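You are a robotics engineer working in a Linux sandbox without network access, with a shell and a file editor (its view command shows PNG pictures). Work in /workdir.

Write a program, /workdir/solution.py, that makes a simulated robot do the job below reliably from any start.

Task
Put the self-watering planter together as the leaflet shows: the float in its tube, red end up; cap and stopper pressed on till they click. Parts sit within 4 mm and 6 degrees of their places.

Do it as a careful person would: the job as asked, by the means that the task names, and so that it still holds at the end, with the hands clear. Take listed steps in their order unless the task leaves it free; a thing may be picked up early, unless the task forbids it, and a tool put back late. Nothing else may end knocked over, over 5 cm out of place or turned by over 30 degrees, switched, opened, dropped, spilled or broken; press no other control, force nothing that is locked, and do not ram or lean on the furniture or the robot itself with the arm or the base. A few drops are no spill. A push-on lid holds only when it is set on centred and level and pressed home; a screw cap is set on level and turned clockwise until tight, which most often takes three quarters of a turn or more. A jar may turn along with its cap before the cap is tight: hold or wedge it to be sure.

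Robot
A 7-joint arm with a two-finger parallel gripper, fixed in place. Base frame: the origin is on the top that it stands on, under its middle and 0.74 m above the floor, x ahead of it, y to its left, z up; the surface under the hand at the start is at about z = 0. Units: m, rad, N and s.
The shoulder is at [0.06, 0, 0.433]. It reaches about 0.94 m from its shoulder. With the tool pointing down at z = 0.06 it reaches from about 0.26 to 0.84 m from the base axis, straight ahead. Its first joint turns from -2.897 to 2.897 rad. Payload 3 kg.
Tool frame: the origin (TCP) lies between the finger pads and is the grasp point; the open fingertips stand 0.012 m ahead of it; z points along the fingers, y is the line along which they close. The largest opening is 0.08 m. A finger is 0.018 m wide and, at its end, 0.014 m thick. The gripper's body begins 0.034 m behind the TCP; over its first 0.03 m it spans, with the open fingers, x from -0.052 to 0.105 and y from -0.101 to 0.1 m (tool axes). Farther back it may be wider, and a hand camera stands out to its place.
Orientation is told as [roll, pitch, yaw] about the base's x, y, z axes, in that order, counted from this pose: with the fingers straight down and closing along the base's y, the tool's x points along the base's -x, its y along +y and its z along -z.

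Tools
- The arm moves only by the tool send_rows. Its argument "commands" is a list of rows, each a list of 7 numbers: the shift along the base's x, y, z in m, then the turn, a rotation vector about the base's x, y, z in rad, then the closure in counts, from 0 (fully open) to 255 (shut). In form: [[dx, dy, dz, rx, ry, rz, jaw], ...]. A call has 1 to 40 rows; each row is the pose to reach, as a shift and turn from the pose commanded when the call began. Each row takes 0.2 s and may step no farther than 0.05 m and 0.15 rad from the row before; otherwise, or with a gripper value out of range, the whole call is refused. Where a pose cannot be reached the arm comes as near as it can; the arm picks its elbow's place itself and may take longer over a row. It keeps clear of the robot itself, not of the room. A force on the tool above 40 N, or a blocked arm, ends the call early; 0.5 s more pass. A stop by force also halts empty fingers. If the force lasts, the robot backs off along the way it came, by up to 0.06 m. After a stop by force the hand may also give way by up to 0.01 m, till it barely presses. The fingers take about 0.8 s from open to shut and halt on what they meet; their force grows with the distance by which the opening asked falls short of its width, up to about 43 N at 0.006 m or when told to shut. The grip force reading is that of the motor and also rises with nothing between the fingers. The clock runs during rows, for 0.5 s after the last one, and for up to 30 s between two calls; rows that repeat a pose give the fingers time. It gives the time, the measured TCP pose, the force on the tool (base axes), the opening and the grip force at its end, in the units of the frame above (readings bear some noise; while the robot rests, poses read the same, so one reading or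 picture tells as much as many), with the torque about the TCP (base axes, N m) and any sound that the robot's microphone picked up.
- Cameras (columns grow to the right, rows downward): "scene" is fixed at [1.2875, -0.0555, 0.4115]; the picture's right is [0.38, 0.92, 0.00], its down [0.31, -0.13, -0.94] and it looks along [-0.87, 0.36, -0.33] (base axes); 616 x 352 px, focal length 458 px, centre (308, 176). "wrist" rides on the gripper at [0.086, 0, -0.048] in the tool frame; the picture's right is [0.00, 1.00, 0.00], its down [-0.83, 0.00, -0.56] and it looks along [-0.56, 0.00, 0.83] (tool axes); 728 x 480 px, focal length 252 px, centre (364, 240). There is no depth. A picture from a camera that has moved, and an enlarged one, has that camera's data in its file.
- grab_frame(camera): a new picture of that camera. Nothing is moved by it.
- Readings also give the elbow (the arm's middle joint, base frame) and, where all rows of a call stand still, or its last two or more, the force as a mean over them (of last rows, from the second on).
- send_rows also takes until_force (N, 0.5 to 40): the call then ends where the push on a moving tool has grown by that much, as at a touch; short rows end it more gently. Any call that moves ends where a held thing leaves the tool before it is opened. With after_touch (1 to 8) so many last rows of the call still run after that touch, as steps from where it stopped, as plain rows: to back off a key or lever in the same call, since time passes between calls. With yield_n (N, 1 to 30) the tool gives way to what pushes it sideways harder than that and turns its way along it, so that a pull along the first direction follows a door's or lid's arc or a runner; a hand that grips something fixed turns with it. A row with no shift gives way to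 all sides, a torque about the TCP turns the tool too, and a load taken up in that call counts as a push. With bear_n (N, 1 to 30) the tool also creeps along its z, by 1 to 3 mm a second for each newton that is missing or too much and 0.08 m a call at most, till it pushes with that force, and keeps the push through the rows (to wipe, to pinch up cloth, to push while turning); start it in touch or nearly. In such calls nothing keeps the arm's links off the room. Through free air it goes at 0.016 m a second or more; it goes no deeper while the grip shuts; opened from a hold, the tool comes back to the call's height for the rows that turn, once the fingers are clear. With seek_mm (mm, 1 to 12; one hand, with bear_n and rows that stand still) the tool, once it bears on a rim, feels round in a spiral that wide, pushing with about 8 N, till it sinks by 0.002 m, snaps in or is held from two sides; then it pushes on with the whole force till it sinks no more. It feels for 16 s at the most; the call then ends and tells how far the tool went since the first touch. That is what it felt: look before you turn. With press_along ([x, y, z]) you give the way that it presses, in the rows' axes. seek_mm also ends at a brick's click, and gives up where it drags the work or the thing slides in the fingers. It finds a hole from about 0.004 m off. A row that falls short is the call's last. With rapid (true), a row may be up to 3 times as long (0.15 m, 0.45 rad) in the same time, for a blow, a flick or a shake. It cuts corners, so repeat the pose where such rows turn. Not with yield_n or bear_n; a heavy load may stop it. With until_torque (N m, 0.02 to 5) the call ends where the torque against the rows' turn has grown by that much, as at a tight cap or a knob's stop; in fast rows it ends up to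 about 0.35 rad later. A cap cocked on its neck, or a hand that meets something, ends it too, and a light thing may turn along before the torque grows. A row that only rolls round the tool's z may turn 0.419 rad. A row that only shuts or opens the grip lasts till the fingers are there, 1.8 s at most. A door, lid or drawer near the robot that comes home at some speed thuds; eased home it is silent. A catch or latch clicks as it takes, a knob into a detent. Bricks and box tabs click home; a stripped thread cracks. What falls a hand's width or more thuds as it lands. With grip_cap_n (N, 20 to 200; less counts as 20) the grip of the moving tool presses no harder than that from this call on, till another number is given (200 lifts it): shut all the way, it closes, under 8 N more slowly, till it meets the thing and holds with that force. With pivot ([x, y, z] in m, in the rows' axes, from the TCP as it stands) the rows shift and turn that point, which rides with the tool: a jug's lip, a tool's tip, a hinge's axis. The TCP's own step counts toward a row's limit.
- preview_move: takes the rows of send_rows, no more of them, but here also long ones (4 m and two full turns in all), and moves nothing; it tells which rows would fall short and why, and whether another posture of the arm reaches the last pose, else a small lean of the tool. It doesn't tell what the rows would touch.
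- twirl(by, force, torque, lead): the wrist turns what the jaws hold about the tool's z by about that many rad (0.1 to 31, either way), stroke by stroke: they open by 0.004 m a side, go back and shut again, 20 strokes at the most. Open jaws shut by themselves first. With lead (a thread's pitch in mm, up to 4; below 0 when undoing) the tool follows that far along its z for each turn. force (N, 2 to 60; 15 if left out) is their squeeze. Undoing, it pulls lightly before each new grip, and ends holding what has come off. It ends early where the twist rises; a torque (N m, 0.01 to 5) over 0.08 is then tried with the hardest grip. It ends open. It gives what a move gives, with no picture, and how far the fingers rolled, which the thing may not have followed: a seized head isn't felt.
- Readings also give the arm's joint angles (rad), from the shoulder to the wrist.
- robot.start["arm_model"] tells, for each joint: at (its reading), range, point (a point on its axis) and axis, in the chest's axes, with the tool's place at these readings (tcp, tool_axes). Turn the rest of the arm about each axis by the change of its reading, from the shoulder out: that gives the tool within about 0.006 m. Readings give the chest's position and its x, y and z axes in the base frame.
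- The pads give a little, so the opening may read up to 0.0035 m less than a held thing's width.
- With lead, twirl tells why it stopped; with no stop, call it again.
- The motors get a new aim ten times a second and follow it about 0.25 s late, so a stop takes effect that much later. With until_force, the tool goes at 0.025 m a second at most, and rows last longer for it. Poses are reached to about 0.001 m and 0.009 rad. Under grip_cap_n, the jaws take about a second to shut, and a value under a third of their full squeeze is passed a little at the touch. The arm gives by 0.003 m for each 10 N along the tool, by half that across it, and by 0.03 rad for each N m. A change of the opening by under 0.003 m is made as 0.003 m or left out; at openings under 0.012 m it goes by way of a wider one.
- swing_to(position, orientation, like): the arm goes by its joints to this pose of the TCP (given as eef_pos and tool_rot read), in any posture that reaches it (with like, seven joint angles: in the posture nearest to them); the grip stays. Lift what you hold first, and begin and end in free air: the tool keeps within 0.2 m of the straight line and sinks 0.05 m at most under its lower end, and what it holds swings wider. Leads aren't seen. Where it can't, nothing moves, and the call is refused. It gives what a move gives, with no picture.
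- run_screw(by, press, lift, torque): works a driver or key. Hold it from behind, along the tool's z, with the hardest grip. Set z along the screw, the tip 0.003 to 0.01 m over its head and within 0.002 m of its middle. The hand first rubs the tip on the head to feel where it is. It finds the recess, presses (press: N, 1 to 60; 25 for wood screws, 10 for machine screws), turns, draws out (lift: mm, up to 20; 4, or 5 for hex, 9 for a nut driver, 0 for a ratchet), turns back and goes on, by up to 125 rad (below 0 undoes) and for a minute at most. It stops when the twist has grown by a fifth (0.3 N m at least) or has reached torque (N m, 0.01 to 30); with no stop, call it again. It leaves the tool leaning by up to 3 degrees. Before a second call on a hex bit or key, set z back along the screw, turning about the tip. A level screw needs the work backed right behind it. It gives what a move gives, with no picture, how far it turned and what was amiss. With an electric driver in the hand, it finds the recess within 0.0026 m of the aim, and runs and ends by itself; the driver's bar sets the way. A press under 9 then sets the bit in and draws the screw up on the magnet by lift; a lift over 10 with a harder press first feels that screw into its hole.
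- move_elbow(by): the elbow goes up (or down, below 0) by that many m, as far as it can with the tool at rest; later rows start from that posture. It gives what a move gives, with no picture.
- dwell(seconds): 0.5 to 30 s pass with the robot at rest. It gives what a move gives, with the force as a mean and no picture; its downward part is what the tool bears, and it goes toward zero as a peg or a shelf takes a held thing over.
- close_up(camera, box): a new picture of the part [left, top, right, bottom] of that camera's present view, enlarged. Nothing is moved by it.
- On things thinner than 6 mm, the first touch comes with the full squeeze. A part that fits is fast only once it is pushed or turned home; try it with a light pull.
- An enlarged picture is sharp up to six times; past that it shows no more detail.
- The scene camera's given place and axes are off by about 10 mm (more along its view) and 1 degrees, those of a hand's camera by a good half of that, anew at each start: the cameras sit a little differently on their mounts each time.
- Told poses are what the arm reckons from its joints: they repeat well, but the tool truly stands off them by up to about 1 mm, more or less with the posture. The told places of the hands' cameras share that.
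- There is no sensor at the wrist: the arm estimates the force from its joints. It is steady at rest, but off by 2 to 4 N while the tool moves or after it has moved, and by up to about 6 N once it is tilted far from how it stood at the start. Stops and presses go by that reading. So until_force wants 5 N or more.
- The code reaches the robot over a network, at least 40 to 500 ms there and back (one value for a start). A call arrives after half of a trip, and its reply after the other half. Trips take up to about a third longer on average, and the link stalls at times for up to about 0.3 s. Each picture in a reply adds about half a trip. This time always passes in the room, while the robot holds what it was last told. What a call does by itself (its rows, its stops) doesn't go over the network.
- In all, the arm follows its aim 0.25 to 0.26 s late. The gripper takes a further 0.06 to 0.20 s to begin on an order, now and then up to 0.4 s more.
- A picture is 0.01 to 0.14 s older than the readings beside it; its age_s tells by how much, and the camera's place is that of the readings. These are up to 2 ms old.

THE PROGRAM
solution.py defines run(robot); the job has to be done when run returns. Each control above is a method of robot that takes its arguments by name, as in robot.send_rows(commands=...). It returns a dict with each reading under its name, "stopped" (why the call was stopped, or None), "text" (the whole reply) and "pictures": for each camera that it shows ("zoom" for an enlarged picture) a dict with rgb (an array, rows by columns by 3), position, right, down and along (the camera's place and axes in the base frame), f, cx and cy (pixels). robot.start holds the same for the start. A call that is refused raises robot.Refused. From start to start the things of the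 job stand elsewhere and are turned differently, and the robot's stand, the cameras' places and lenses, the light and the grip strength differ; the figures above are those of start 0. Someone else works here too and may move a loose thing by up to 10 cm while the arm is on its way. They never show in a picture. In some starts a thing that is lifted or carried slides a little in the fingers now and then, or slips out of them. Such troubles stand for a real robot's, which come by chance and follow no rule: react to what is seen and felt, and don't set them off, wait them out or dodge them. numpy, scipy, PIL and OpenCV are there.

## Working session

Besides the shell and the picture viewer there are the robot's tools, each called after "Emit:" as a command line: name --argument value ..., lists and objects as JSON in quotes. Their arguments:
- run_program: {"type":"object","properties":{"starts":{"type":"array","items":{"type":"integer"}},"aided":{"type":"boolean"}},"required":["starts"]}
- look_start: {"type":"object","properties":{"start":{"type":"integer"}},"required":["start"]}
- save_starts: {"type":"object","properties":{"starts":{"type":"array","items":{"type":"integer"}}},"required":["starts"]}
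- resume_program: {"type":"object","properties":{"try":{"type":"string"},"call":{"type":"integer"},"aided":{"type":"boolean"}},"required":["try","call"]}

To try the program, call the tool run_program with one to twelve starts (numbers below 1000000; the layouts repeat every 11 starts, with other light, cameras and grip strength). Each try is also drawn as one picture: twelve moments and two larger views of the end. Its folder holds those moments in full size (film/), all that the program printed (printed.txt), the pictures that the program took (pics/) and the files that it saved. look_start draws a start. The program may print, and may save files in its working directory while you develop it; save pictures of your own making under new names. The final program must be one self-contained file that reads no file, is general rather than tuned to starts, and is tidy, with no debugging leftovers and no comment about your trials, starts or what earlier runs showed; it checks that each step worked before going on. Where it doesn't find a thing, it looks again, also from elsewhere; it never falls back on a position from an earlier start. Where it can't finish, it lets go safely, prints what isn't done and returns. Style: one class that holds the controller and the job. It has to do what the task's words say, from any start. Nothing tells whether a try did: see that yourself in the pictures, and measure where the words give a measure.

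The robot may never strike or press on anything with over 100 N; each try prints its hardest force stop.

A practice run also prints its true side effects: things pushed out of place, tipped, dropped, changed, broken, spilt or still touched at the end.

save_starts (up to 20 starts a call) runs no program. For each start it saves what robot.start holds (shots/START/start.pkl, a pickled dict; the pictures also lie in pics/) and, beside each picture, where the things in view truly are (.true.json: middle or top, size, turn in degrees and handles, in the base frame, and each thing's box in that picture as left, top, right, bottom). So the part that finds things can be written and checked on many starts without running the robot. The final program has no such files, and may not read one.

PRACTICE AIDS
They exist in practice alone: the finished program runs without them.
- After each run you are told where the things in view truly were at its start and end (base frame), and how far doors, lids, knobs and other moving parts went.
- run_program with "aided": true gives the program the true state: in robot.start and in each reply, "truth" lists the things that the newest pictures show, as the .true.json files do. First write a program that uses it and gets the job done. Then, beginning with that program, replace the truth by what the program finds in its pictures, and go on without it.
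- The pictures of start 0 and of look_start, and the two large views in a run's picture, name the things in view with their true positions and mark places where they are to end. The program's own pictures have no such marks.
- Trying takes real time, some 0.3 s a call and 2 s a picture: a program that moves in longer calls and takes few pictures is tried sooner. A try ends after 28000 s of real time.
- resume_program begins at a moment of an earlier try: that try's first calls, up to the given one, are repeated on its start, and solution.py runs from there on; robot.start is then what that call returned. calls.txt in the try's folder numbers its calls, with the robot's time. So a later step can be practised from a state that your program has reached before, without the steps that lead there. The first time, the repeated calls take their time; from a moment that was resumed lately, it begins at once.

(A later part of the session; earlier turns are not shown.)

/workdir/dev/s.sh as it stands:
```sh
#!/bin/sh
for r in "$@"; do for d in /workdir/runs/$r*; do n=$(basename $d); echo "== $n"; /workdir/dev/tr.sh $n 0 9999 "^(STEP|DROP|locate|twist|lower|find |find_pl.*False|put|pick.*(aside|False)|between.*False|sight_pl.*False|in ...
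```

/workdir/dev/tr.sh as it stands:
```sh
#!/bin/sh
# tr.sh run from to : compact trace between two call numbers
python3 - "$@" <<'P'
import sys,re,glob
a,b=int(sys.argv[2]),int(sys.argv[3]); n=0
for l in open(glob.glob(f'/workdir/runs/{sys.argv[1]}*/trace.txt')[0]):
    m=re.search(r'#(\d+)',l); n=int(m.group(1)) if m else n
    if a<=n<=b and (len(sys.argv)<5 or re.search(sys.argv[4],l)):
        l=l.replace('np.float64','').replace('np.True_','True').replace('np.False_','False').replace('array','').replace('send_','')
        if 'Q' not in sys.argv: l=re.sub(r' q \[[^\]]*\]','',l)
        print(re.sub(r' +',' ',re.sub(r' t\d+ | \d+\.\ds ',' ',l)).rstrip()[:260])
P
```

Emit:
run_program --starts '[25,26,27,28,29,30,31,32,33,34,35]' --aided true

```text
start 25: the program ran to its end; ended at 451 s after 192 calls; force stops 0; side effects: none; picture: runs/033_start25/film.png
truly, at the start (base frame, m): planter trough middle [0.427, 0.294, 0.035], turned 4.0 degrees; planter deck middle [0.112, 0.265, 0.012], turned -18.0 degrees; gauge tube middle [0.645, 0.235, 0.061], turned 0.0 degrees; gauge float middle [0.705, 0.235, 0.053], turned 0.0 degrees; net basket middle [0.635, 0.315, 0.032], turned 0.0 degrees; seedling plug middle [0.775, 0.315, 0.056], turned 0.0 degrees; net basket middle [0.707, 0.315, 0.032], turned 0.0 degrees; seedling plug middle [0.838, 0.315, 0.056], turned 0.0 degrees; filler stopper middle [0.835, 0.235, 0.021], turned 0.0 degrees; gauge cap middle [0.77, 0.235, 0.016], turned 0.0 degrees; planter leaflet middle [0.195, 0.527, 0.133], turned -2.0 degrees; yellow t-shirt middle [0.526, 0.508, 0.032], its own corners (two of the hem, then the upper outer ends) [[0.53, 0.429, 0.001], [0.522, 0.501, 0.001], [0.624, 0.557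, 0.001], [0.449, 0.453, 0.001]], the middle of its top edge [0.548, 0.592, 0.005], 20% lying open
truly, at the end (base frame, m): planter trough middle [0.427, 0.294, 0.035], turned 4.0 degrees; planter deck middle [0.426, 0.293, 0.07], turned 4.0 degrees; gauge tube middle [0.535, 0.3, 0.062], turned -3.0 degrees; gauge float middle [0.534, 0.299, 0.058], turned 8.0 degrees; net basket middle [0.482, 0.296, 0.051], turned 11.0 degrees; seedling plug middle [0.481, 0.296, 0.079], turned 4.0 degrees; net basket middle [0.37, 0.289, 0.051], turned 26.0 degrees; seedling plug middle [0.372, 0.288, 0.079], turned 4.0 degrees; filler stopper middle [0.426, 0.293, 0.084], turned -11.0 degrees; gauge cap middle [0.535, 0.3, 0.111], turned 4.0 degrees; planter leaflet middle [0.195, 0.527, 0.133], turned -2.0 degrees; yellow t-shirt middle [0.526, 0.508, 0.032], its own corners (two of the hem, then the upper outer ends) [[0.53, 0.429, 0.001], [0.522, 0.501, 0.001], [0.624, 0.557, 0.001], [0.449, 0.453, 0.001]], the middle of its top edge [0.548, 0.592, 0.005], 20% lying open

start 26: the program ran to its end; ended at 503 s after 225 calls; force stops 0; side effects: none; picture: runs/033_start26/film.png
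truly, at the start (base frame, m): planter trough middle [0.403, 0.262, 0.035], turned 11.0 degrees; planter deck middle [0.079, 0.27, 0.012], turned 14.0 degrees; gauge tube middle [0.645, 0.235, 0.061], turned 0.0 degrees; gauge float middle [0.705, 0.235, 0.053], turned 0.0 degrees; net basket middle [0.635, 0.315, 0.032], turned 0.0 degrees; seedling plug middle [0.775, 0.315, 0.056], turned 0.0 degrees; net basket middle [0.707, 0.315, 0.032], turned 0.0 degrees; seedling plug middle [0.838, 0.315, 0.056], turned 0.0 degrees; filler stopper middle [0.835, 0.235, 0.021], turned 0.0 degrees; gauge cap middle [0.77, 0.235, 0.016], turned 0.0 degrees; seedling board middle [0.735, 0.28, 0.018], turned 0.0 degrees
truly, at the end (base frame, m): planter trough middle [0.403, 0.262, 0.035], turned 11.0 degrees; planter deck middle [0.402, 0.26, 0.07], turned 11.0 degrees; gauge tube middle [0.507, 0.279, 0.062], turned 1.0 degrees; gauge float middle [0.506, 0.279, 0.058], turned 6.0 degrees; net basket middle [0.456, 0.271, 0.051], turned 11.0 degrees; seedling plug middle [0.456, 0.27, 0.079], turned 11.0 degrees; net basket middle [0.347, 0.251, 0.051], turned 32.0 degrees; seedling plug middle [0.348, 0.251, 0.079], turned 11.0 degrees; filler stopper middle [0.402, 0.26, 0.084], turned -4.0 degrees; gauge cap middle [0.507, 0.279, 0.111], turned 3.0 degrees; planter leaflet middle [0.111, 0.524, 0.133], turned -2.0 degrees; yellow t-shirt middle [0.526, 0.508, 0.032], its own corners (two of the hem, then the upper outer ends) [[0.53, 0.429, 0.001], [0.522, 0.501, 0.001], [0.624, 0.557, 0.001], [0.449, 0.453, 0.001]], the middle of its top edge [0.548, 0.592, 0.005], 20% lying open

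start 27: the program ran to its end; ended at 553 s after 261 calls; force stops 0; side effects: none; picture: runs/033_start27/film.png
truly, at the start (base frame, m): planter trough middle [0.408, 0.297, 0.035], turned 3.0 degrees; planter deck middle [0.098, 0.261, 0.012], turned 16.0 degrees; gauge tube middle [0.645, 0.235, 0.061], turned 0.0 degrees; gauge float middle [0.705, 0.235, 0.053], turned 0.0 degrees; net basket middle [0.635, 0.315, 0.032], turned 0.0 degrees; seedling plug middle [0.775, 0.315, 0.056], turned 0.0 degrees; net basket middle [0.707, 0.315, 0.032], turned 0.0 degrees; seedling plug middle [0.838, 0.315, 0.056], turned 0.0 degrees; filler stopper middle [0.835, 0.235, 0.021], turned 0.0 degrees; gauge cap middle [0.77, 0.235, 0.016], turned 0.0 degrees
truly, at the end (base frame, m): planter trough middle [0.408, 0.297, 0.035], turned 3.0 degrees; planter deck middle [0.409, 0.298, 0.07], turned 3.0 degrees; gauge tube middle [0.516, 0.303, 0.062], turned -4.0 degrees; gauge float middle [0.516, 0.303, 0.058], turned 5.0 degrees; net basket middle [0.465, 0.301, 0.051], turned 11.0 degrees; seedling plug middle [0.467, 0.301, 0.079], turned 2.0 degrees; net basket middle [0.352, 0.295, 0.051], turned 18.0 degrees; seedling plug middle [0.352, 0.295, 0.079], turned 4.0 degrees; filler stopper middle [0.409, 0.298, 0.084], turned -11.0 degrees; gauge cap middle [0.516, 0.303, 0.111], turned 6.0 degrees; planter leaflet middle [0.139, 0.53, 0.133], turned 9.0 degrees; yellow t-shirt middle [0.526, 0.508, 0.032], its own corners (two of the hem, then the upper outer ends) [[0.531, 0.429, 0.001], [0.522, 0.501, 0.001], [0.624, 0.557, 0.001], [0.449, 0.453, 0.001]], the middle of its top edge [0.548, 0.592, 0.005], 20% lying open; seedling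 board middle [0.735, 0.28, 0.018], turned 0.0 degrees

start 28: the program ran to its end; ended at 915 s after 1257 calls; force stops 0; side effects: none; picture: runs/033_start28/film.png
truly, at the start (base frame, m): planter trough middle [0.305, 0.3, 0.035], turned -11.0 degrees; planter deck middle [0.012, 0.276, 0.012], turned 16.0 degrees; gauge tube middle [0.544, 0.23, 0.061], turned 0.0 degrees; gauge float middle [0.604, 0.23, 0.053], turned 0.0 degrees; net basket middle [0.533, 0.309, 0.032], turned 0.0 degrees; seedling plug middle [0.673, 0.31, 0.056], turned 0.0 degrees; net basket middle [0.605, 0.31, 0.032], turned 0.0 degrees; seedling plug middle [0.736, 0.31, 0.056], turned 0.0 degrees; filler stopper middle [0.734, 0.23, 0.021], turned 0.0 degrees; gauge cap middle [0.669, 0.23, 0.016], turned 0.0 degrees
truly, at the end (base frame, m): planter trough middle [0.305, 0.3, 0.035], turned -11.0 degrees; planter deck middle [0.305, 0.299, 0.07], turned -11.0 degrees; gauge tube middle [0.413, 0.279, 0.062], turned 4.0 degrees; gauge float middle [0.414, 0.278, 0.058], turned -4.0 degrees; net basket middle [0.25, 0.31, 0.051], turned -3.0 degrees; seedling plug middle [0.361, 0.287, 0.079], turned -11.0 degrees; net basket middle [0.361, 0.288, 0.051], turned -43.0 degrees; seedling plug middle [0.251, 0.31, 0.079], turned -11.0 degrees; filler stopper middle [0.305, 0.299, 0.084], turned -4.0 degrees; gauge cap middle [0.413, 0.279, 0.111], turned -4.0 degrees; planter leaflet middle [0.041, 0.533, 0.133], turned 3.0 degrees; yellow t-shirt middle [0.426, 0.508, 0.032], its own corners (two of the hem, then the upper outer ends) [[0.43, 0.429, 0.001], [0.422, 0.501, 0.001], [0.524, 0.557, 0.001], [0.349, 0.453, 0.001]], the middle of its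 top edge [0.448, 0.592, 0.005], 20% lying open
truly, parts that move: brown carton back bottom flap turns from 90 (shut) to 0 (open) degrees: 0 at the start, 0 to 0 on the way, 0 at the end; brown carton front bottom flap turns from 90 (shut) to 0 (open) degrees: 0 at the start, 0 to 0 on the way, 0 at the end; brown carton left bottom flap turns from 90 (shut) to 0 (open) degrees: 0 at the start, 0 to 0 on the way, 0 at the end

start 29: the program ran to its end; ended at 477 s after 194 calls; force stops 0; side effects: none; picture: runs/033_start29/film.png
truly, at the start (base frame, m): planter trough middle [0.305, 0.265, 0.035], turned -13.0 degrees; planter deck middle [0.007, 0.274, 0.012], turned 7.0 degrees; gauge tube middle [0.545, 0.235, 0.061], turned 0.0 degrees; gauge float middle [0.605, 0.235, 0.053], turned 0.0 degrees; net basket middle [0.535, 0.315, 0.032], turned 0.0 degrees; seedling plug middle [0.675, 0.315, 0.056], turned 0.0 degrees; net basket middle [0.607, 0.315, 0.032], turned 0.0 degrees; seedling plug middle [0.738, 0.315, 0.056], turned 0.0 degrees; filler stopper middle [0.735, 0.235, 0.021], turned 0.0 degrees; gauge cap middle [0.67, 0.235, 0.016], turned 0.0 degrees; yellow t-shirt middle [0.426, 0.508, 0.032], its own corners (two of the hem, then the upper outer ends) [[0.43, 0.429, 0.001], [0.422, 0.501, 0.001], [0.524, 0.557, 0.001], [0.349, 0.453, 0.001]], the middle of its top edge [0.448, 0.592, 0.005], 20% lying open; seedling board middle [0.635, 0.28, 0.018], turned 0.0 degrees
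truly, at the end (base frame, m): planter trough middle [0.305, 0.265, 0.035], turned -13.0 degrees; planter deck middle [0.306, 0.265, 0.07], turned -13.0 degrees; gauge tube middle [0.412, 0.242, 0.062], turned 2.0 degrees; gauge float middle [0.412, 0.241, 0.058], turned 3.0 degrees; net basket middle [0.362, 0.253, 0.051], turned 17.0 degrees; seedling plug middle [0.362, 0.253, 0.079], turned -13.0 degrees; net basket middle [0.251, 0.277, 0.051], turned 10.0 degrees; seedling plug middle [0.252, 0.277, 0.079], turned -13.0 degrees; filler stopper middle [0.306, 0.265, 0.084], turned -6.0 degrees; gauge cap middle [0.412, 0.242, 0.111], turned 3.0 degrees; yellow t-shirt middle [0.426, 0.508, 0.032], its own corners (two of the hem, then the upper outer ends) [[0.43, 0.429, 0.001], [0.422, 0.501, 0.001], [0.524, 0.557, 0.001], [0.349, 0.453, 0.001]], the middle of its top edge [0.448, 0.592, 0.005], 20% lying open; planter leaflet middle [-0.015, 0.529, 0.133], turned -7.0 degrees

start 30: the program ran to its end; ended at 203 s after 115 calls; force stops 0; side effects: none; picture: runs/033_start30/film.png
truly, at the start (base frame, m): planter trough middle [0.016, 0.448, 0.035], turned 28.0 degrees; planter deck middle [-0.226, 0.197, 0.012], turned 66.0 degrees; gauge tube middle [0.219, 0.552, 0.061], turned 45.0 degrees; gauge float middle [0.262, 0.594, 0.053], turned 45.0 degrees; net basket middle [0.155, 0.601, 0.032], turned 45.0 degrees; seedling plug middle [0.254, 0.7, 0.056], turned 45.0 degrees; net basket middle [0.206, 0.652, 0.032], turned 45.0 degrees; seedling plug middle [0.299, 0.745, 0.056], turned 45.0 degrees; filler stopper middle [0.353, 0.686, 0.021], turned 45.0 degrees; gauge cap middle [0.307, 0.64, 0.016], turned 45.0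 degrees; yellow t-shirt middle [-0.058, 0.66, 0.032], its own corners (two of the hem, then the upper outer ends) [[0.001, 0.608, 0.001], [-0.056, 0.652, 0.001], [-0.024, 0.765, 0.001], [-0.074, 0.567, 0.001]], the middle of its top edge [-0.102, 0.735, 0.005], 20% lying open
truly, at the end (base frame, m): planter trough middle [0.016, 0.448, 0.035], turned 28.0 degrees; planter deck middle [-0.218, 0.191, 0.012], turned 53.0 degrees; gauge tube middle [0.219, 0.552, 0.061], turned 45.0 degrees; gauge float middle [0.262, 0.594, 0.053], turned 45.0 degrees; net basket middle [0.155, 0.601, 0.032], turned 45.0 degrees; seedling plug middle [0.254, 0.7, 0.056], turned 45.0 degrees; net basket middle [0.206, 0.652, 0.032], turned 45.0 degrees; seedling plug middle [0.299, 0.745, 0.056], turned 45.0 degrees; filler stopper middle [0.353, 0.686, 0.021], turned 45.0 degrees; gauge cap middle [0.307, 0.64, 0.016], turned 45.0 degrees; planter leaflet middle [-0.358, 0.409, 0.133], turned 52.0 degrees; yellow t-shirt middle [-0.058, 0.66, 0.032], its own corners (two of the hem, then the upper outer ends) [[0.001, 0.608, 0.001], [-0.056, 0.652, 0.001], [-0.024, 0.765, 0.001], [-0.074, 0.567, 0.001]], the middle of its top edge [-0.102, 0.735, 0.005], 20% lying open
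Not done: the deck is not in its place, nor is what follows it in the leaflet.

start 31: the program ran to its end; ended at 504 s after 196 calls; force stops 0; side effects: none; picture: runs/033_start31/film.png
truly, at the start (base frame, m): planter trough middle [0.408, 0.262, 0.035], turned 8.0 degrees; planter deck middle [0.068, 0.274, 0.012], turned -8.0 degrees; gauge tube middle [0.645, 0.235, 0.061], turned 0.0 degrees; gauge float middle [0.705, 0.235, 0.053], turned 0.0 degrees; net basket middle [0.635, 0.315, 0.032], turned 0.0 degrees; seedling plug middle [0.775, 0.315, 0.056], turned 0.0 degrees; net basket middle [0.707, 0.315, 0.032], turned 0.0 degrees; seedling plug middle [0.838, 0.315, 0.056], turned 0.0 degrees; filler stopper middle [0.835, 0.235, 0.021], turned 0.0 degrees; gauge cap middle [0.77, 0.235, 0.016], turned 0.0 degrees
truly, at the end (base frame, m): planter trough middle [0.408, 0.262, 0.035], turned 8.0 degrees; planter deck middle [0.409, 0.262, 0.07], turned 9.0 degrees; gauge tube middle [0.516, 0.279, 0.062], turned 1.0 degrees; gauge float middle [0.515, 0.279, 0.058], turned 2.0 degrees; net basket middle [0.464, 0.27, 0.051], turned 16.0 degrees; seedling plug middle [0.464, 0.27, 0.079], turned 9.0 degrees; net basket middle [0.353, 0.253, 0.051], turned 23.0 degrees; seedling plug middle [0.354, 0.253, 0.079], turned 9.0 degrees; filler stopper middle [0.409, 0.262, 0.084], turned -6.0 degrees; gauge cap middle [0.516, 0.279, 0.111], turned 1.0 degrees; planter leaflet middle [0.141, 0.538, 0.133], turned -2.0 degrees; yellow t-shirt middle [0.526, 0.508, 0.032], its own corners (two of the hem, then the upper outer ends) [[0.531, 0.429, 0.001], [0.522, 0.501, 0.001], [0.624, 0.557, 0.001], [0.449, 0.453, 0.001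]], the middle of its top edge [0.548, 0.592, 0.005], 20% lying open

start 32: the program ran to its end; ended at 463 s after 196 calls; force stops 0; side effects: none; picture: runs/033_start32/film.png
truly, at the start (base frame, m): planter trough middle [0.428, 0.263, 0.035], turned -5.0 degrees; planter deck middle [0.08, 0.261, 0.012], turned 7.0 degrees; gauge tube middle [0.645, 0.235, 0.061], turned 0.0 degrees; gauge float middle [0.705, 0.235, 0.053], turned 0.0 degrees; net basket middle [0.635, 0.315, 0.032], turned 0.0 degrees; seedling plug middle [0.775, 0.315, 0.056], turned 0.0 degrees; net basket middle [0.707, 0.315, 0.032], turned 0.0 degrees; seedling plug middle [0.838, 0.315, 0.056], turned 0.0 degrees; filler stopper middle [0.835, 0.235, 0.021], turned 0.0 degrees; gauge cap middle [0.77, 0.235, 0.016], turned 0.0 degrees; yellow t-shirt middle [0.526, 0.508, 0.032], its own corners (two of the hem, then the upper outer ends) [[0.531, 0.429, 0.001], [0.522, 0.501, 0.001], [0.624, 0.557, 0.001], [0.449, 0.453, 0.001]], the middle of its top edge [0.548, 0.592, 0.005], 20% lying open; seedling board middle [0.735, 0.28, 0.018], turned 0.0 degrees; planter leaflet middle [0.171, 0.529, 0.133], turned -2.0 degrees
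truly, at the end (base frame, m): planter trough middle [0.428, 0.263, 0.035], turned -5.0 degrees; planter deck middle [0.428, 0.263, 0.07], turned -5.0 degrees; gauge tube middle [0.536, 0.254, 0.062], turned 3.0 degrees; gauge float middle [0.536, 0.254, 0.058], turned 3.0 degrees; net basket middle [0.484, 0.259, 0.051], turned -58.0 degrees; seedling plug middle [0.485, 0.259, 0.079], turned -5.0 degrees; net basket middle [0.371, 0.268, 0.051], turned -20.0 degrees; seedling plug middle [1.033, 0.221, 0.02], turned 115.0 degrees; filler stopper middle [0.428, 0.263, 0.084], turned 20.0 degrees; gauge cap middle [0.536, 0.254, 0.111], turned 3.0 degrees; planter leaflet middle [0.171, 0.529, 0.133], turned -2.0 degrees; yellow t-shirt middle [0.526, 0.508, 0.032], its own corners (two of the hem, then the upper outer ends) [[0.531, 0.429, 0.001], [0.522, 0.501, 0.001], [0.624, 0.557, 0.001], [0.449, 0.453, 0.001]], the middle of its top edge [0.548, 0.592, 0.005], 20% lying open
Not done: the seedling is not in its place, nor is what follows it in the leaflet.

start 33: the program ran to its end; ended at 438 s after 188 calls; force stops 0; side effects: none; picture: runs/033_start33/film.png
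truly, at the start (base frame, m): planter trough middle [0.444, 0.282, 0.035], turned 2.0 degrees; planter deck middle [0.131, 0.299, 0.012], turned 24.0 degrees; gauge tube middle [0.645, 0.235, 0.061], turned 0.0 degrees; gauge float middle [0.705, 0.235, 0.053], turned 0.0 degrees; net basket middle [0.635, 0.315, 0.032], turned 0.0 degrees; seedling plug middle [0.775, 0.315, 0.056], turned 0.0 degrees; net basket middle [0.707, 0.315, 0.032], turned 0.0 degrees; seedling plug middle [0.838, 0.315, 0.056], turned 0.0 degrees; filler stopper middle [0.835, 0.235, 0.021], turned 0.0 degrees; gauge cap middle [0.77, 0.235, 0.016], turned 0.0 degrees; planter leaflet middle [0.144, 0.54, 0.133], turned 5.0 degrees; yellow t-shirt middle [0.526, 0.508, 0.032], its own corners (two of the hem, then the upper outer ends) [[0.531, 0.429, 0.001], [0.522, 0.501, 0.001], [0.624, 0.557, 0.001], [0.449, 0.453, 0.001]], the middle of its top edge [0.548, 0.592, 0.005], 20% lying open
truly, at the end (base frame, m): planter trough middle [0.444, 0.282, 0.035], turned 2.0 degrees; planter deck middle [0.444, 0.282, 0.07], turned 2.0 degrees; gauge tube middle [0.552, 0.285, 0.062], turned 1.0 degrees; gauge float middle [0.553, 0.285, 0.058], turned 1.0 degrees; net basket middle [0.5, 0.284, 0.051], turned -28.0 degrees; seedling plug middle [0.498, 0.283, 0.079], turned 0.0 degrees; net basket middle [0.388, 0.281, 0.051], turned -13.0 degrees; seedling plug middle [0.388, 0.281, 0.079], turned 1.0 degrees; filler stopper middle [0.444, 0.282, 0.084], turned -6.0 degrees; gauge cap middle [0.552, 0.285, 0.111], turned 2.0 degrees; yellow t-shirt middle [0.526, 0.508, 0.032], its own corners (two of the hem, then the upper outer ends) [[0.531, 0.429, 0.001], [0.522, 0.501, 0.001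], [0.624, 0.557, 0.001], [0.449, 0.453, 0.001]], the middle of its top edge [0.548, 0.592, 0.005], 20% lying open; planter leaflet middle [0.144, 0.54, 0.133], turned 5.0 degrees; seedling board middle [0.735, 0.28, 0.018], turned 0.0 degrees

start 34: the program ran to its end; ended at 600 s after 219 calls; force stops 0; side effects: none; picture: runs/033_start34/film.png
truly, at the start (base frame, m): planter trough middle [0.312, 0.268, 0.035], turned 1.0 degrees; planter deck middle [0.007, 0.296, 0.012], turned 24.0 degrees; gauge tube middle [0.545, 0.235, 0.061], turned 0.0 degrees; gauge float middle [0.605, 0.235, 0.053], turned 0.0 degrees; net basket middle [0.535, 0.315, 0.032], turned 0.0 degrees; seedling plug middle [0.675, 0.315, 0.056], turned 0.0 degrees; net basket middle [0.607, 0.315, 0.032], turned 0.0 degrees; seedling plug middle [0.738, 0.315, 0.056], turned 0.0 degrees; filler stopper middle [0.735, 0.235, 0.021], turned 0.0 degrees; gauge cap middle [0.67, 0.235, 0.016], turned 0.0 degrees; planter leaflet middle [0.023, 0.537, 0.133], turned 4.0 degrees; yellow t-shirt middle [0.426, 0.508, 0.032], its own corners (two of the hem, then the upper outer ends) [[0.431, 0.429, 0.001], [0.422, 0.501, 0.001], [0.524, 0.557, 0.001], [0.349, 0.453, 0.001]], the middle of its top edge [0.448, 0.592, 0.005], 20% lying open
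truly, at the end (base frame, m): planter trough middle [0.312, 0.268, 0.035], turned 1.0 degrees; planter deck middle [0.313, 0.267, 0.07], turned 1.0 degrees; gauge tube middle [0.422, 0.271, 0.062], turned -1.0 degrees; gauge float middle [0.423, 0.271, 0.058], turned 0.0 degrees; net basket middle [0.369, 0.269, 0.051], turned -89.0 degrees; seedling plug middle [0.369, 0.268, 0.079], turned 1.0 degrees; net basket middle [0.257, 0.266, 0.051], turned 17.0 degrees; seedling plug middle [0.258, 0.265, 0.079], turned 0.0 degrees; filler stopper middle [0.313, 0.267, 0.084], turned 1.0 degrees; gauge cap middle [0.422, 0.271, 0.111], turned 1.0 degrees; yellow t-shirt middle [0.426, 0.508, 0.032], its own corners (two of the hem, then the upper outer ends) [[0.431, 0.429, 0.001], [0.422, 0.501, 0.001], [0.524, 0.557, 0.001], [0.349, 0.453, 0.001]], the middle of its top edge [0.448, 0.592, 0.005], 20% lying open; planter leaflet middle [0.023, 0.537, 0.133], turned 4.0 degrees

start 35: the program ran to its end; ended at 464 s after 188 calls; force stops 0; side effects: none; picture: runs/033_start35/film.png
truly, at the start (base frame, m): planter trough middle [0.423, 0.297, 0.035], turned -3.0 degrees; planter deck middle [0.12, 0.291, 0.012], turned -18.0 degrees; gauge tube middle [0.645, 0.235, 0.061], turned 0.0 degrees; gauge float middle [0.705, 0.235, 0.053], turned 0.0 degrees; net basket middle [0.635, 0.315, 0.032], turned 0.0 degrees; seedling plug middle [0.775, 0.315, 0.056], turned 0.0 degrees; net basket middle [0.707, 0.315, 0.032], turned 0.0 degrees; seedling plug middle [0.838, 0.315, 0.056], turned 0.0 degrees; filler stopper middle [0.835, 0.235, 0.021], turned 0.0 degrees; gauge cap middle [0.77, 0.235, 0.016], turned 0.0 degrees; planter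 leaflet middle [0.165, 0.531, 0.133], turned 6.0 degrees; yellow t-shirt middle [0.526, 0.508, 0.032], its own corners (two of the hem, then the upper outer ends) [[0.531, 0.429, 0.001], [0.522, 0.501, 0.001], [0.624, 0.557, 0.001], [0.449, 0.453, 0.001]], the middle of its top edge [0.548, 0.592, 0.005], 20% lying open
truly, at the end (base frame, m): planter trough middle [0.423, 0.297, 0.035], turned -3.0 degrees; planter deck middle [0.422, 0.296, 0.07], turned -3.0 degrees; gauge tube middle [0.531, 0.291, 0.062], turned -4.0 degrees; gauge float middle [0.53, 0.291, 0.058], turned -4.0 degrees; net basket middle [0.478, 0.293, 0.051], turned 4.0 degrees; seedling plug middle [0.479, 0.294, 0.079], turned -3.0 degrees; net basket middle [0.367, 0.3, 0.051], turned 0.0 degrees; seedling plug middle [0.367, 0.3, 0.079], turned -3.0 degrees; filler stopper middle [0.422, 0.296, 0.084], turned -11.0 degrees; gauge cap middle [0.531, 0.291, 0.111], turned -3.0 degrees; planter leaflet middle [0.165, 0.531, 0.133], turned 6.0 degrees; yellow t-shirt middle [0.526, 0.508, 0.032], its own corners (two of the hem, then the upper outer ends) [[0.531, 0.429, 0.001], [0.522, 0.501, 0.001], [0.624, 0.557, 0.001], [0.449, 0.453, 0.001]], the middle of its top edge [0.548, 0.592, 0.005], 20% lying open
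```

```bash
cd /workdir; dev/s.sh 033_start30 033_start32 033_start28 033_start27 033_start26 033_start34 | sed 's/ #\([0-9]*[a-z]*:\)/\n#\1/g' | cut -c1-1100
```

```text
== 033_start30

#27deck: noplan L 0.98 [-0.224 0.196 0.013] 0 find #43  deck err[0.8 0.7 0.8] dyaw0.0 noplan L 0.88 [-0.217 0.193 0.013] 0 find #79  deck err[0.8 1.6 0.7] dyaw180.0 noplan plan_tow #79 None plan_tow #79 None noplan pick #79 False deck plan_shove #79 None pick #79 False deck noplan plan_tow #79 None plan_tow #79 None noplan pick #79 False deck plan_shove #79 None pick #79 False deck 
Not done: the deck is not in its place, nor is what follows it in the leaflet.
== 033_start32

#27deck: [0. 0.6 0.5]
#44stopper: [ 0.6 -0.2 -1.1]
#63tube: [-0.1 0.4 0.4]
#80float: [ 0.1 -0.2 31. ]
#97cap: [ 0.6 -0.1 0.6]
#115basket: [0.6 0.6 0.3]
#132basket: [-0.3 0.4 -0.6]
#149seedling: [ 0.6 -0. 0.4] inspect #166  seedling err[-0.5 0. 0.7] dyaw0.7
#166seedling: #178 LEFT L 0.65 [1.032 0.222 0.02 ] 86 find #194  seedling err[-0.5 1.4 0.2] dyaw0.1 tilt85.5/84 noplan pick #194 False seedling plan_shove #194 None pick #194 False seedling noplan pick #194 False seedling plan_shove #194 None pick #194 False seedling 
Not done: the seedling is not in its place, nor is what follows it in the leaflet.
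== 033_start28

#28deck: [-0.2 -0.1 0.4]
#45stopper: noplan pick #405 False stopper noplan pick #581 False seedling noplan pick #757 False seedling noplan pick #997 False float pick #1098  basket aside [-0.5 -0.3 -0.5] [-0.1 0.4 -2.1]
#1125tube: [ 0.3 -0. -1. ]
#1142float: [ 0.4 -0. 31.6]
#1159cap: [0.8 0.1 0.2]
#1177basket: [ 0.4 -0.1 -0.5]
#1194basket: [ 0.1 0.4 -0.6]
#1211seedling: [ 0.1 0.3 -2.1] inspect #1229  seedling err[-0.8 0.7 0.8] dyaw0.1 twist #1237  seedling err[-0.8 0.7 0.8] dyaw-31.0 inspect #1238  seedling err[ 0.4 -0.8 1. ] dyaw0.6
#1238seedling: [ 0.3 -0. 4.6] inspect #1255  seedling err[-0.6 0.5 0.8] dyaw0.4 
== 033_start27

#27deck: [ 0.2 0.6 -1. ]
#44stopper: [-0.3 0.4 -1.3]
#65tube: [-0. 0.5 -0.1]
#82float: [-0.3 -0.1 30.3]
#99cap: [0.7 0.2 0.5]
#117basket: [-0.2 0.2 -1.1]
#134basket: [ 0.2 -0.2 -0.6]
#151seedling: L 0.8 [0.777 0.316 0.055] 1 find #170  seedling err[ 1.6 1.2 -0.9] dyaw0.2 tilt0.7/0 [0.2 0.5 4.2] inspect #187  seedling err[2.7 1.7 0.3] dyaw0.3 twist #195  seedling err[2.7 1.7 0.3] dyaw45.1 inspect #196  seedling err[-0.5 3.3 0.2] dyaw2.3
#196seedling: [0.6 0.6 5.1] inspect #213  seedling err[0.5 2.5 0.2] dyaw-1.1 
== 033_start26

#27deck: [-0. 0.8 2.7]
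#45stopper: [ 1.1 0.5 -0.6]
#65tube: [0.1 0.4 0.6]
#82float: [-0.3 0.5 30.8]
#99cap: [1.5 0.8 2.4]
#121basket: [0.1 0.1 0.7]
#138basket: #149 LEFT L 0.93 [0.685 0.308 0.032] 0 find #162  basket err[-0.6 -0.8 0. ] [0. 0.3 0.5]
#179seedling: [ 0.1 -0.3 4.5] inspect #197  seedling err[-0.4 -0.3 1.3] dyaw-0.3 twist #205  seedling err[-0.4 -0.3 1.3] dyaw30.8 inspect #206  seedling err[-0.3 -1.6 1.3] dyaw0.5
#206seedling: [0.1 0.2 3.8] inspect #223  seedling err[-1. -0.8 1.2] dyaw0.0 
== 033_start34

#26deck: [-1.2 0.2 0.1]
#55stopper: [ 0.2 -0.3 -2.3]
#74tube: [ 0.2 0.4 -0.9]
#91float: [ 0.2 1. 31. ]
#108cap: [-0. -0.2 1. ]
#126basket: [ 0.2 0.4 -0.4]
#143basket: [-0. 0. -0.3]
#160seedling: [-0.1 -0.6 4.6] inspect #178  seedling err[0.5 2.4 0.4] dyaw0.1 twist #186  seedling err[0.5 2.4 0.4] dyaw37.2 inspect #187  seedling err[-1.9 1.2 0.2] dyaw1.0
#187seedling: sight_planter #199 False deck err[-0. 2.5 0.4] dyaw0.1 find_planter #209 False trough err[0.6 1.4 0. ] dyaw0.4 sight_planter #212 False deck err[-0. 2.5 0.4] dyaw0.1 [ 0.3 -0.2 0.1] inspect #217  seedling err[-0.3 2.3 0.4] dyaw0.3 
```

```bash
cd /workdir; dev/tr.sh 033_start30 15 120 | grep -v "off \[" | cut -c1-210
```

```text
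 #16 [0.242 0.619 0.343] [0. 0.4 0. ] gap 0.0801 F [0.9, 1.3, 0.5]
study #17 [-2.5, -7.8, -1.4]
 #19 [0.196 0.661 0.223] [2.76 0.4 0. ] gap 0.0801 F [0.2, 1.2, -0.2]
 #20 [0.194 0.663 0.222] [ 2.88 0.4 -0. ] gap 0.0801 F [1.1, 0.8, 0.1]
study #21 [-2.6, -7.7, -1.7]
 #23 [0.237 0.589 0.224] [-1.83 0.4 0. ] gap 0.0801 F [0.9, 0.4, 0.3]
study #24 [-2.6, -7.6, -1.8]
survey #24
 trough@[0.017 0.448 0.035] err[ 0.7 -0. 0. ] dyaw-0.5 tilt0.0/0
 deck@[-0.226 0.198 0.012] err[ 0.2 1. -0.1] dyaw-0.5 tilt0.0/0
 stopper@[0.355 0.686 0.021] err[ 1.9 0.3 -0. ] tilt0.0/0
 cap@[0.309 0.64 0.016] err[2. 0.4 0. ] tilt0.0/0
 float@[0.263 0.595 0.053] err[1. 0.6 0. ] tilt0.0/0
 board@[0.253 0.647 0.018] err[ 1.9 0.4 -0. ] dyaw-0.0 tilt0.0/0
 tube@[0.22 0.552 0.061] err[1.3 0.2 0. ] tilt0.0/0
 basket@[0.157 0.602 0.032] err[ 2.3 0.9 -0. ] tilt0.0/0
 basket@[0.208 0.652 0.032] err[ 2.1 0.5 -0.1] tilt0.0/0
 seedling@[0.301 0.745 0.056] err[1.6 0. 0.2] dyaw-0.2 tilt0.0/0
 seedling@[0.256 0.701 0.056] err[1.9 0.7 0.2] dyaw-0.2 tilt0.0/0
 #26 [-0.014 0.395 0.243] [-2.1 0.4 0. ] gap 0.0801 F [0.8, 0.9, 1.0]
find_planter #27 (True, 'trough@[0.017 0.449 0.035] err[1. 1. 0.] dyaw-0.2 tilt0.0/0')
STEP #27 deck
plan #27 ('deck', None)
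 #28 preview 17 rows: row 2, 3, 4, 5, 6, 7, 8, 9, 10, 11, 12, 13, 14, 15, 16, 17 (row 2: the arm would meet the robot's body; short by 0.026 m and 0.122
 #29 preview 16 rows: row 2, 3, 4, 5, 6, 7, 8, 9, 10, 11, 12, 13, 14, 15, 16 (row 2: the arm would meet the robot's body; short by 0.135 m and 0.576 rad
 #30 preview 19 rows: row 3, 4, 5, 6, 7, 8, 9, 10, 11, 12, 13, 14, 15, 16, 17, 18, 19 (row 3: the arm would meet the robot's body; short by 0.026 m and
plan_tow #31 (([-0.219, 0.315, 0.038, 4.44 , -0.36 , -0.48 ]), 51, ([ 0.16 , 0.352, 0.033, 4.68 , 0.24 , -0.36 ]), [0.108, 0, 0])
 #32 [-0.014 0.395 0.243] [-2.1 0.4 0. ] gap 0.0801 F [0.8, 0.9, 0.9]
 #33 [-0.22 0.316 0.092] [-1.84 -0.36 -0.48] gap 0.0801 F [-0.4, 0.0, 1.1]
refresh #34 (True, 'deck@[-0.225 0.197 0.012] err[ 0.6 0.4 -0.1] dyaw-0.3 tilt0.0/0')
 #35 [-0.219 0.315 0.094] [-1.84 -0.36 -0.48] gap 0.0801 F [-0.1, 0.2, 0.7]
 #36 [-0.218 0.315 0.038] [-1.84 -0.36 -0.48] gap 0.0801 F [1.4, -0.8, 2.4] 7
 #37 [-0.219 0.302 0.04 ] [-1.85 -0.36 -0.47] gap 0.0792 F [-1.9, 0.3, 7.3] 10 row 5: touch
 #38 [-0.219 0.302 0.04 ] [-1.85 -0.36 -0.48] gap 0.0795 F [-2.2, -0.8, 6.9]
 #39 [-0.219 0.302 0.103] [-1.85 -0.36 -0.48] gap 0.0801 F [-0.3, 0.8, 0.2]
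drag #39 deck@[-0.28 0.276 0.012] err[-54.4 79. -0.1] dyaw-49.9 tilt0.0/0
pick #39 (True, 'deck', 'drag')
 #40 [-0.219 0.302 0.103] [-1.85 -0.36 -0.48] gap 0.0801 F [-0.3, 0.8, 0.2]
 #42 [-0.197 0.359 0.198] [-2.36 -0.4 -0. ] gap 0.0801 F [-0.1, -0.5, 1.1]
locate 1 1 0.98 [-0.224 0.196 0.013] 0
find #43 (True, 'deck@[-0.224 0.196 0.013] err[0.8 0.7 0.8] dyaw0.0 tilt0.0/0')
plan #43 ('deck', None)
plan_tow #44 (([-0.216, 0.314, 0.033, 4.32 , -0.24 , -0.36 ]), 61, ([ 0.166, 0.384, 0.033, 4.68 , 0.24 , -0.36 ]), [0.108, 0, 0])
 #45 [-0.197 0.359 0.198] [-2.36 -0.4 -0. ] gap 0.0801 F [-0.1, -0.5, 1.1]
 #46 [-0.216 0.313 0.089] [-1.96 -0.24 -0.36] gap 0.0801 F [-0.7, -0.1, 1.1]
refresh #47 (True, 'deck@[-0.224 0.197 0.013] err[1.1 1.7 0.8] dyaw0.0 tilt0.0/0')
 #48 [-0.215 0.315 0.088] [-1.96 -0.24 -0.36] gap 0.0801 F [-0.5, 0.4, 1.0]
 #49 [-0.215 0.315 0.033] [-1.96 -0.24 -0.35] gap 0.0798 F [-0.9, -0.1, 1.6] 7
 #50 [-0.193 0.291 0.033] [-1.72 -0.22 -0.36] gap 0.0798 F [0.6, 0.2, 4.4] 10 row 18: touch
 #51 [-0.194 0.292 0.033] [-1.72 -0.23 -0.36] gap 0.0798 F [0.3, 0.1, 5.1]
 #52 [-0.194 0.292 0.097] [-1.72 -0.23 -0.37] gap 0.0801 F [0.1, 1.5, -1.5]
drag #52 deck@[-0.254 0.265 0.013] err[-29.3 69.9 0.8] dyaw-46.3 tilt0.0/0
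pick #52 (True, 'deck', 'drag')
 #53 [-0.194 0.292 0.097] [-1.72 -0.23 -0.37] gap 0.0801 F [0.0, 1.5, -1.6]
 #54 preview 3 rows: row 2, 3 (row 2: joint 5, 6 at its end (1 is at the shoulder); short by 0.005 m and 0.052 rad; another posture of the arm reaches
 #55 preview 3 rows: row 2, 3 (row 2: joint 5, 6 at its end (1 is at the shoulder); short by 0.005 m and 0.052 rad; another posture of the arm reaches
 #56 preview 5 rows: row 3, 4, 5 (row 3: joint 5, 6 at its end (1 is at the shoulder); short by 0.005 m and 0.052 rad; another posture of the arm reach
 #57 preview 3 rows: row 2, 3 (row 2: joint 5, 6 at its end (1 is at the shoulder); short by 0.037 m and 0.384 rad; another posture of the arm reaches
 #58 preview 3 rows: row 2, 3 (row 2: joint 5, 6 at its end (1 is at the shoulder); short by 0.037 m and 0.384 rad; another posture of the arm reaches
 #59 preview 5 rows: row 3, 4, 5 (row 3: joint 5, 6 at its end (1 is at the shoulder); short by 0.037 m and 0.384 rad; another posture of the arm reach
 #60 preview 3 rows: row 2, 3 (row 2: joint 5, 6 at its end (1 is at the shoulder); short by 0.056 m and 0.332 rad; another posture of the arm reaches
 #61 preview 3 rows: row 2, 3 (row 2: joint 5, 6 at its end (1 is at the shoulder); short by 0.056 m and 0.332 rad; another posture of the arm reaches
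 #62 preview 5 rows: row 3, 4, 5 (row 3: joint 5, 6 at its end (1 is at the shoulder); short by 0.056 m and 0.332 rad; another posture of the arm reach
 #63 preview 3 rows: row 2, 3 (row 2: joint 5, 6 at its end (1 is at the shoulder); short by 0.055 m and 0.227 rad; another posture of the arm reaches
 #64 preview 3 rows: row 2, 3 (row 2: joint 5, 6 at its end (1 is at the shoulder); short by 0.055 m and 0.227 rad; another posture of the arm reaches
 #65 preview 5 rows: row 3, 4, 5 (row 3: joint 5, 6 at its end (1 is at the shoulder); short by 0.051 m and 0.297 rad; another posture of the arm reach
 #66 preview 3 rows: row 2, 3 (row 2: joint 5, 6 at its end (1 is at the shoulder); short by 0.057 m and 0.244 rad; another posture of the arm reaches
 #67 preview 3 rows: row 2, 3 (row 2: joint 5, 6 at its end (1 is at the shoulder); short by 0.057 m and 0.244 rad; another posture of the arm reaches
 #68 preview 5 rows: row 3, 4, 5 (row 3: joint 5, 6 at its end (1 is at the shoulder); short by 0.044 m and 0.297 rad; another posture of the arm reach
 #69 preview 3 rows: row 2, 3 (row 2: joint 5, 6 at its end (1 is at the shoulder); short by 0.042 m and 0.349 rad; another posture of the arm reaches
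 #70 preview 3 rows: row 2, 3 (row 2: joint 5, 6 at its end (1 is at the shoulder); short by 0.042 m and 0.349 rad; another posture of the arm reaches
 #71 preview 5 rows: row 3, 4, 5 (row 3: joint 5, 6 at its end (1 is at the shoulder); short by 0.029 m and 0.349 rad; another posture of the arm reach
 #73 [-0.181 0.308 0.229] [-1.57 -0.12 -0.28] gap 0.0801 F [-1.1, -0.4, 0.7]
 #74 preview 4 rows: row 2, 3 (row 2: joint 5, 6 at its end (1 is at the shoulder); short by 0.024 m and 0.471 rad; another posture of the arm reaches
 #75 preview 3 rows: row 2 (row 2: joint 5, 6 at its end (1 is at the shoulder); short by 0.051 m and 0.942 rad; another posture of the arm reaches the
 #76 preview 6 rows: row 3, 4, 5 (row 3: joint 5, 6 at its end (1 is at the shoulder); short by 0.024 m and 0.471 rad; another posture of the arm reach
 #78 [-0.207 0.336 0.198] [-3.14 -0.4 0. ] gap 0.0801 F [0.1, 0.3, 1.4]
locate 1 1 0.88 [-0.217 0.193 0.013] 0
find #79 (True, 'deck@[-0.217 0.193 0.013] err[0.8 1.6 0.7] dyaw180.0 tilt0.0/0')
plan #79 ('deck', None)
plan_tow #79 None
plan_tow #79 None
plan #79 ('deck', None)
plan #79 ('deck', None)
pick #79 (False, 'deck', '')
plan_shove #79 None
pick #79 (False, 'deck', '')
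plan #79 ('deck', None)
plan_tow #79 None
plan_tow #79 None
plan #79 ('deck', None)
plan #79 ('deck', None)
pick #79 (False, 'deck', '')
plan_shove #79 None
pick #79 (False, 'deck', '')
 #80 preview 4 rows: row 2, 3, 4 (row 2: joint 5, 6 at its end (1 is at the shoulder); short by 0.091 m and 0.367 rad; another posture of the arm reach
 #81 preview 3 rows: row 2, 3 (row 2: joint 5, 6 at its end (1 is at the shoulder); short by 0.198 m and 0.803 rad; another posture of the arm reaches
 #82 preview 6 rows: row 3, 4, 5, 6 (row 3: joint 5, 6 at its end (1 is at the shoulder); short by 0.091 m and 0.367 rad; another posture of the arm re
 #83 preview 4 rows: row 2, 3, 4 (row 2: joint 5, 6 at its end (1 is at the shoulder); short by 0.088 m and 0.349 rad; another posture of the arm reach
 #84 preview 3 rows: row 2, 3 (row 2: joint 5, 6 at its end (1 is at the shoulder); short by 0.188 m and 0.75 rad; another posture of the arm reaches t
 #85 preview 6 rows: row 3, 4, 5, 6 (row 3: joint 5, 6 at its end (1 is at the shoulder); short by 0.088 m and 0.349 rad; another posture of the arm re
 #86 preview 4 rows: row 2, 3, 4 (row 2: joint 5, 6 at its end (1 is at the shoulder); short by 0.093 m and 0.593 rad; another posture of the arm reach
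 #87 preview 3 rows: row 2, 3 (row 2: joint 5, 6 at its end (1 is at the shoulder); short by 0.186 m and 1.204 rad; another posture of the arm reaches
 #88 preview 6 rows: row 3, 4, 5, 6 (row 3: joint 5, 6 at its end (1 is at the shoulder); short by 0.093 m and 0.593 rad; another posture of the arm re
 #89 preview 4 rows: row 2, 3, 4 (row 2: joint 5, 6 at its end (1 is at the shoulder); short by 0.085 m and 0.384 rad; another posture of the arm reach
 #90 preview 3 rows: row 2, 3 (row 2: joint 5, 6 at its end (1 is at the shoulder); short by 0.18 m and 0.785 rad; another posture of the arm reaches t
 #91 preview 6 rows: row 3, 4, 5, 6 (row 3: joint 5, 6 at its end (1 is at the shoulder); short by 0.085 m and 0.384 rad; another posture of the arm re
 #92 preview 4 rows: row 2, 3, 4 (row 2: joint 5, 6 at its end (1 is at the shoulder); short by 0.086 m and 0.489 rad; another posture of the arm reach
 #93 preview 3 rows: row 2, 3 (row 2: joint 5, 6 at its end (1 is at the shoulder); short by 0.18 m and 1.03 rad; another posture of the arm reaches th
 #94 preview 6 rows: row 3, 4, 5, 6 (row 3: joint 5, 6 at its end (1 is at the shoulder); short by 0.086 m and 0.489 rad; another posture of the arm re
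 #95 preview 4 rows: row 2, 3, 4 (row 2: joint 5, 6 at its end (1 is at the shoulder); short by 0.084 m and 0.419 rad; another posture of the arm reach
 #96 preview 3 rows: row 2, 3 (row 2: joint 5, 6 at its end (1 is at the shoulder); short by 0.178 m and 0.873 rad; another posture of the arm reaches
 #97 preview 6 rows: row 3, 4, 5, 6 (row 3: joint 5, 6 at its end (1 is at the shoulder); short by 0.084 m and 0.419 rad; another posture of the arm re
 #98 preview 4 rows: row 2, 3, 4 (row 2: joint 5, 6 at its end (1 is at the shoulder); short by 0.114 m and 0.279 rad; another posture of the arm reach
 #99 preview 3 rows: row 2, 3 (row 2: joint 5, 6 at its end (1 is at the shoulder); short by 0.236 m and 0.576 rad; another posture of the arm reaches
 #100 preview 6 rows: row 3, 4, 5, 6 (row 3: joint 5, 6 at its end (1 is at the shoulder); short by 0.114 m and 0.279 rad; another posture of the arm re
 #101 preview 5 rows: row 2, 3, 4, 5 (row 2: joint 5, 6, 7 at its end (1 is at the shoulder); short by 0.059 m and 0.454 rad; another posture of the arm
 #102 preview 3 rows: row 2, 3 (row 2: joint 5, 6 at its end (1 is at the shoulder); short by 0.283 m and 2.042 rad; another posture of the arm reaches
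 #103 preview 7 rows: row 3, 4, 5, 6, 7 (row 3: joint 5, 6, 7 at its end (1 is at the shoulder); short by 0.059 m and 0.454 rad; another posture of the
 #104 preview 4 rows: row 2, 3, 4 (row 2: joint 5, 6 at its end (1 is at the shoulder); short by 0.114 m and 0.297 rad; another posture of the arm reach
 #105 preview 3 rows: row 2, 3 (row 2: joint 5, 6 at its end (1 is at the shoulder); short by 0.235 m and 0.628 rad; another posture of the arm reaches
 #106 preview 6 rows: row 3, 4, 5, 6 (row 3: joint 5, 6 at its end (1 is at the shoulder); short by 0.114 m and 0.297 rad; another posture of the arm re
 #107 preview 4 rows: row 2, 3, 4 (row 2: joint 5, 6 at its end (1 is at the shoulder); short by 0.113 m and 0.314 rad; another posture of the arm reach
 #108 preview 3 rows: row 2, 3 (row 2: joint 5, 6 at its end (1 is at the shoulder); short by 0.236 m and 0.628 rad; another posture of the arm reaches
 #109 preview 6 rows: row 3, 4, 5, 6 (row 3: joint 5, 6 at its end (1 is at the shoulder); short by 0.113 m and 0.314 rad; another posture of the arm re
 #110 preview 5 rows: row 2, 3, 4, 5 (row 2: joint 5, 6, 7 at its end (1 is at the shoulder); short by 0.058 m and 0.489 rad; another posture of the arm
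 #111 preview 3 rows: row 2, 3 (row 2: joint 5, 6 at its end (1 is at the shoulder); short by 0.286 m and 2.251 rad; another posture of the arm reaches
 #112 preview 7 rows: row 3, 4, 5, 6, 7 (row 3: joint 5, 6, 7 at its end (1 is at the shoulder); short by 0.058 m and 0.489 rad; another posture of the
 #113 preview 4 rows: row 2, 3, 4 (row 2: joint 5, 6 at its end (1 is at the shoulder); short by 0.114 m and 0.367 rad; another posture of the arm reach
 #114 preview 3 rows: row 2, 3 (row 2: joint 5, 6 at its end (1 is at the shoulder); short by 0.237 m and 0.768 rad; another posture of the arm reaches
 #115 preview 6 rows: row 3, 4, 5, 6 (row 3: joint 5, 6 at its end (1 is at the shoulder); short by 0.114 m and 0.367 rad; another posture of the arm re
```

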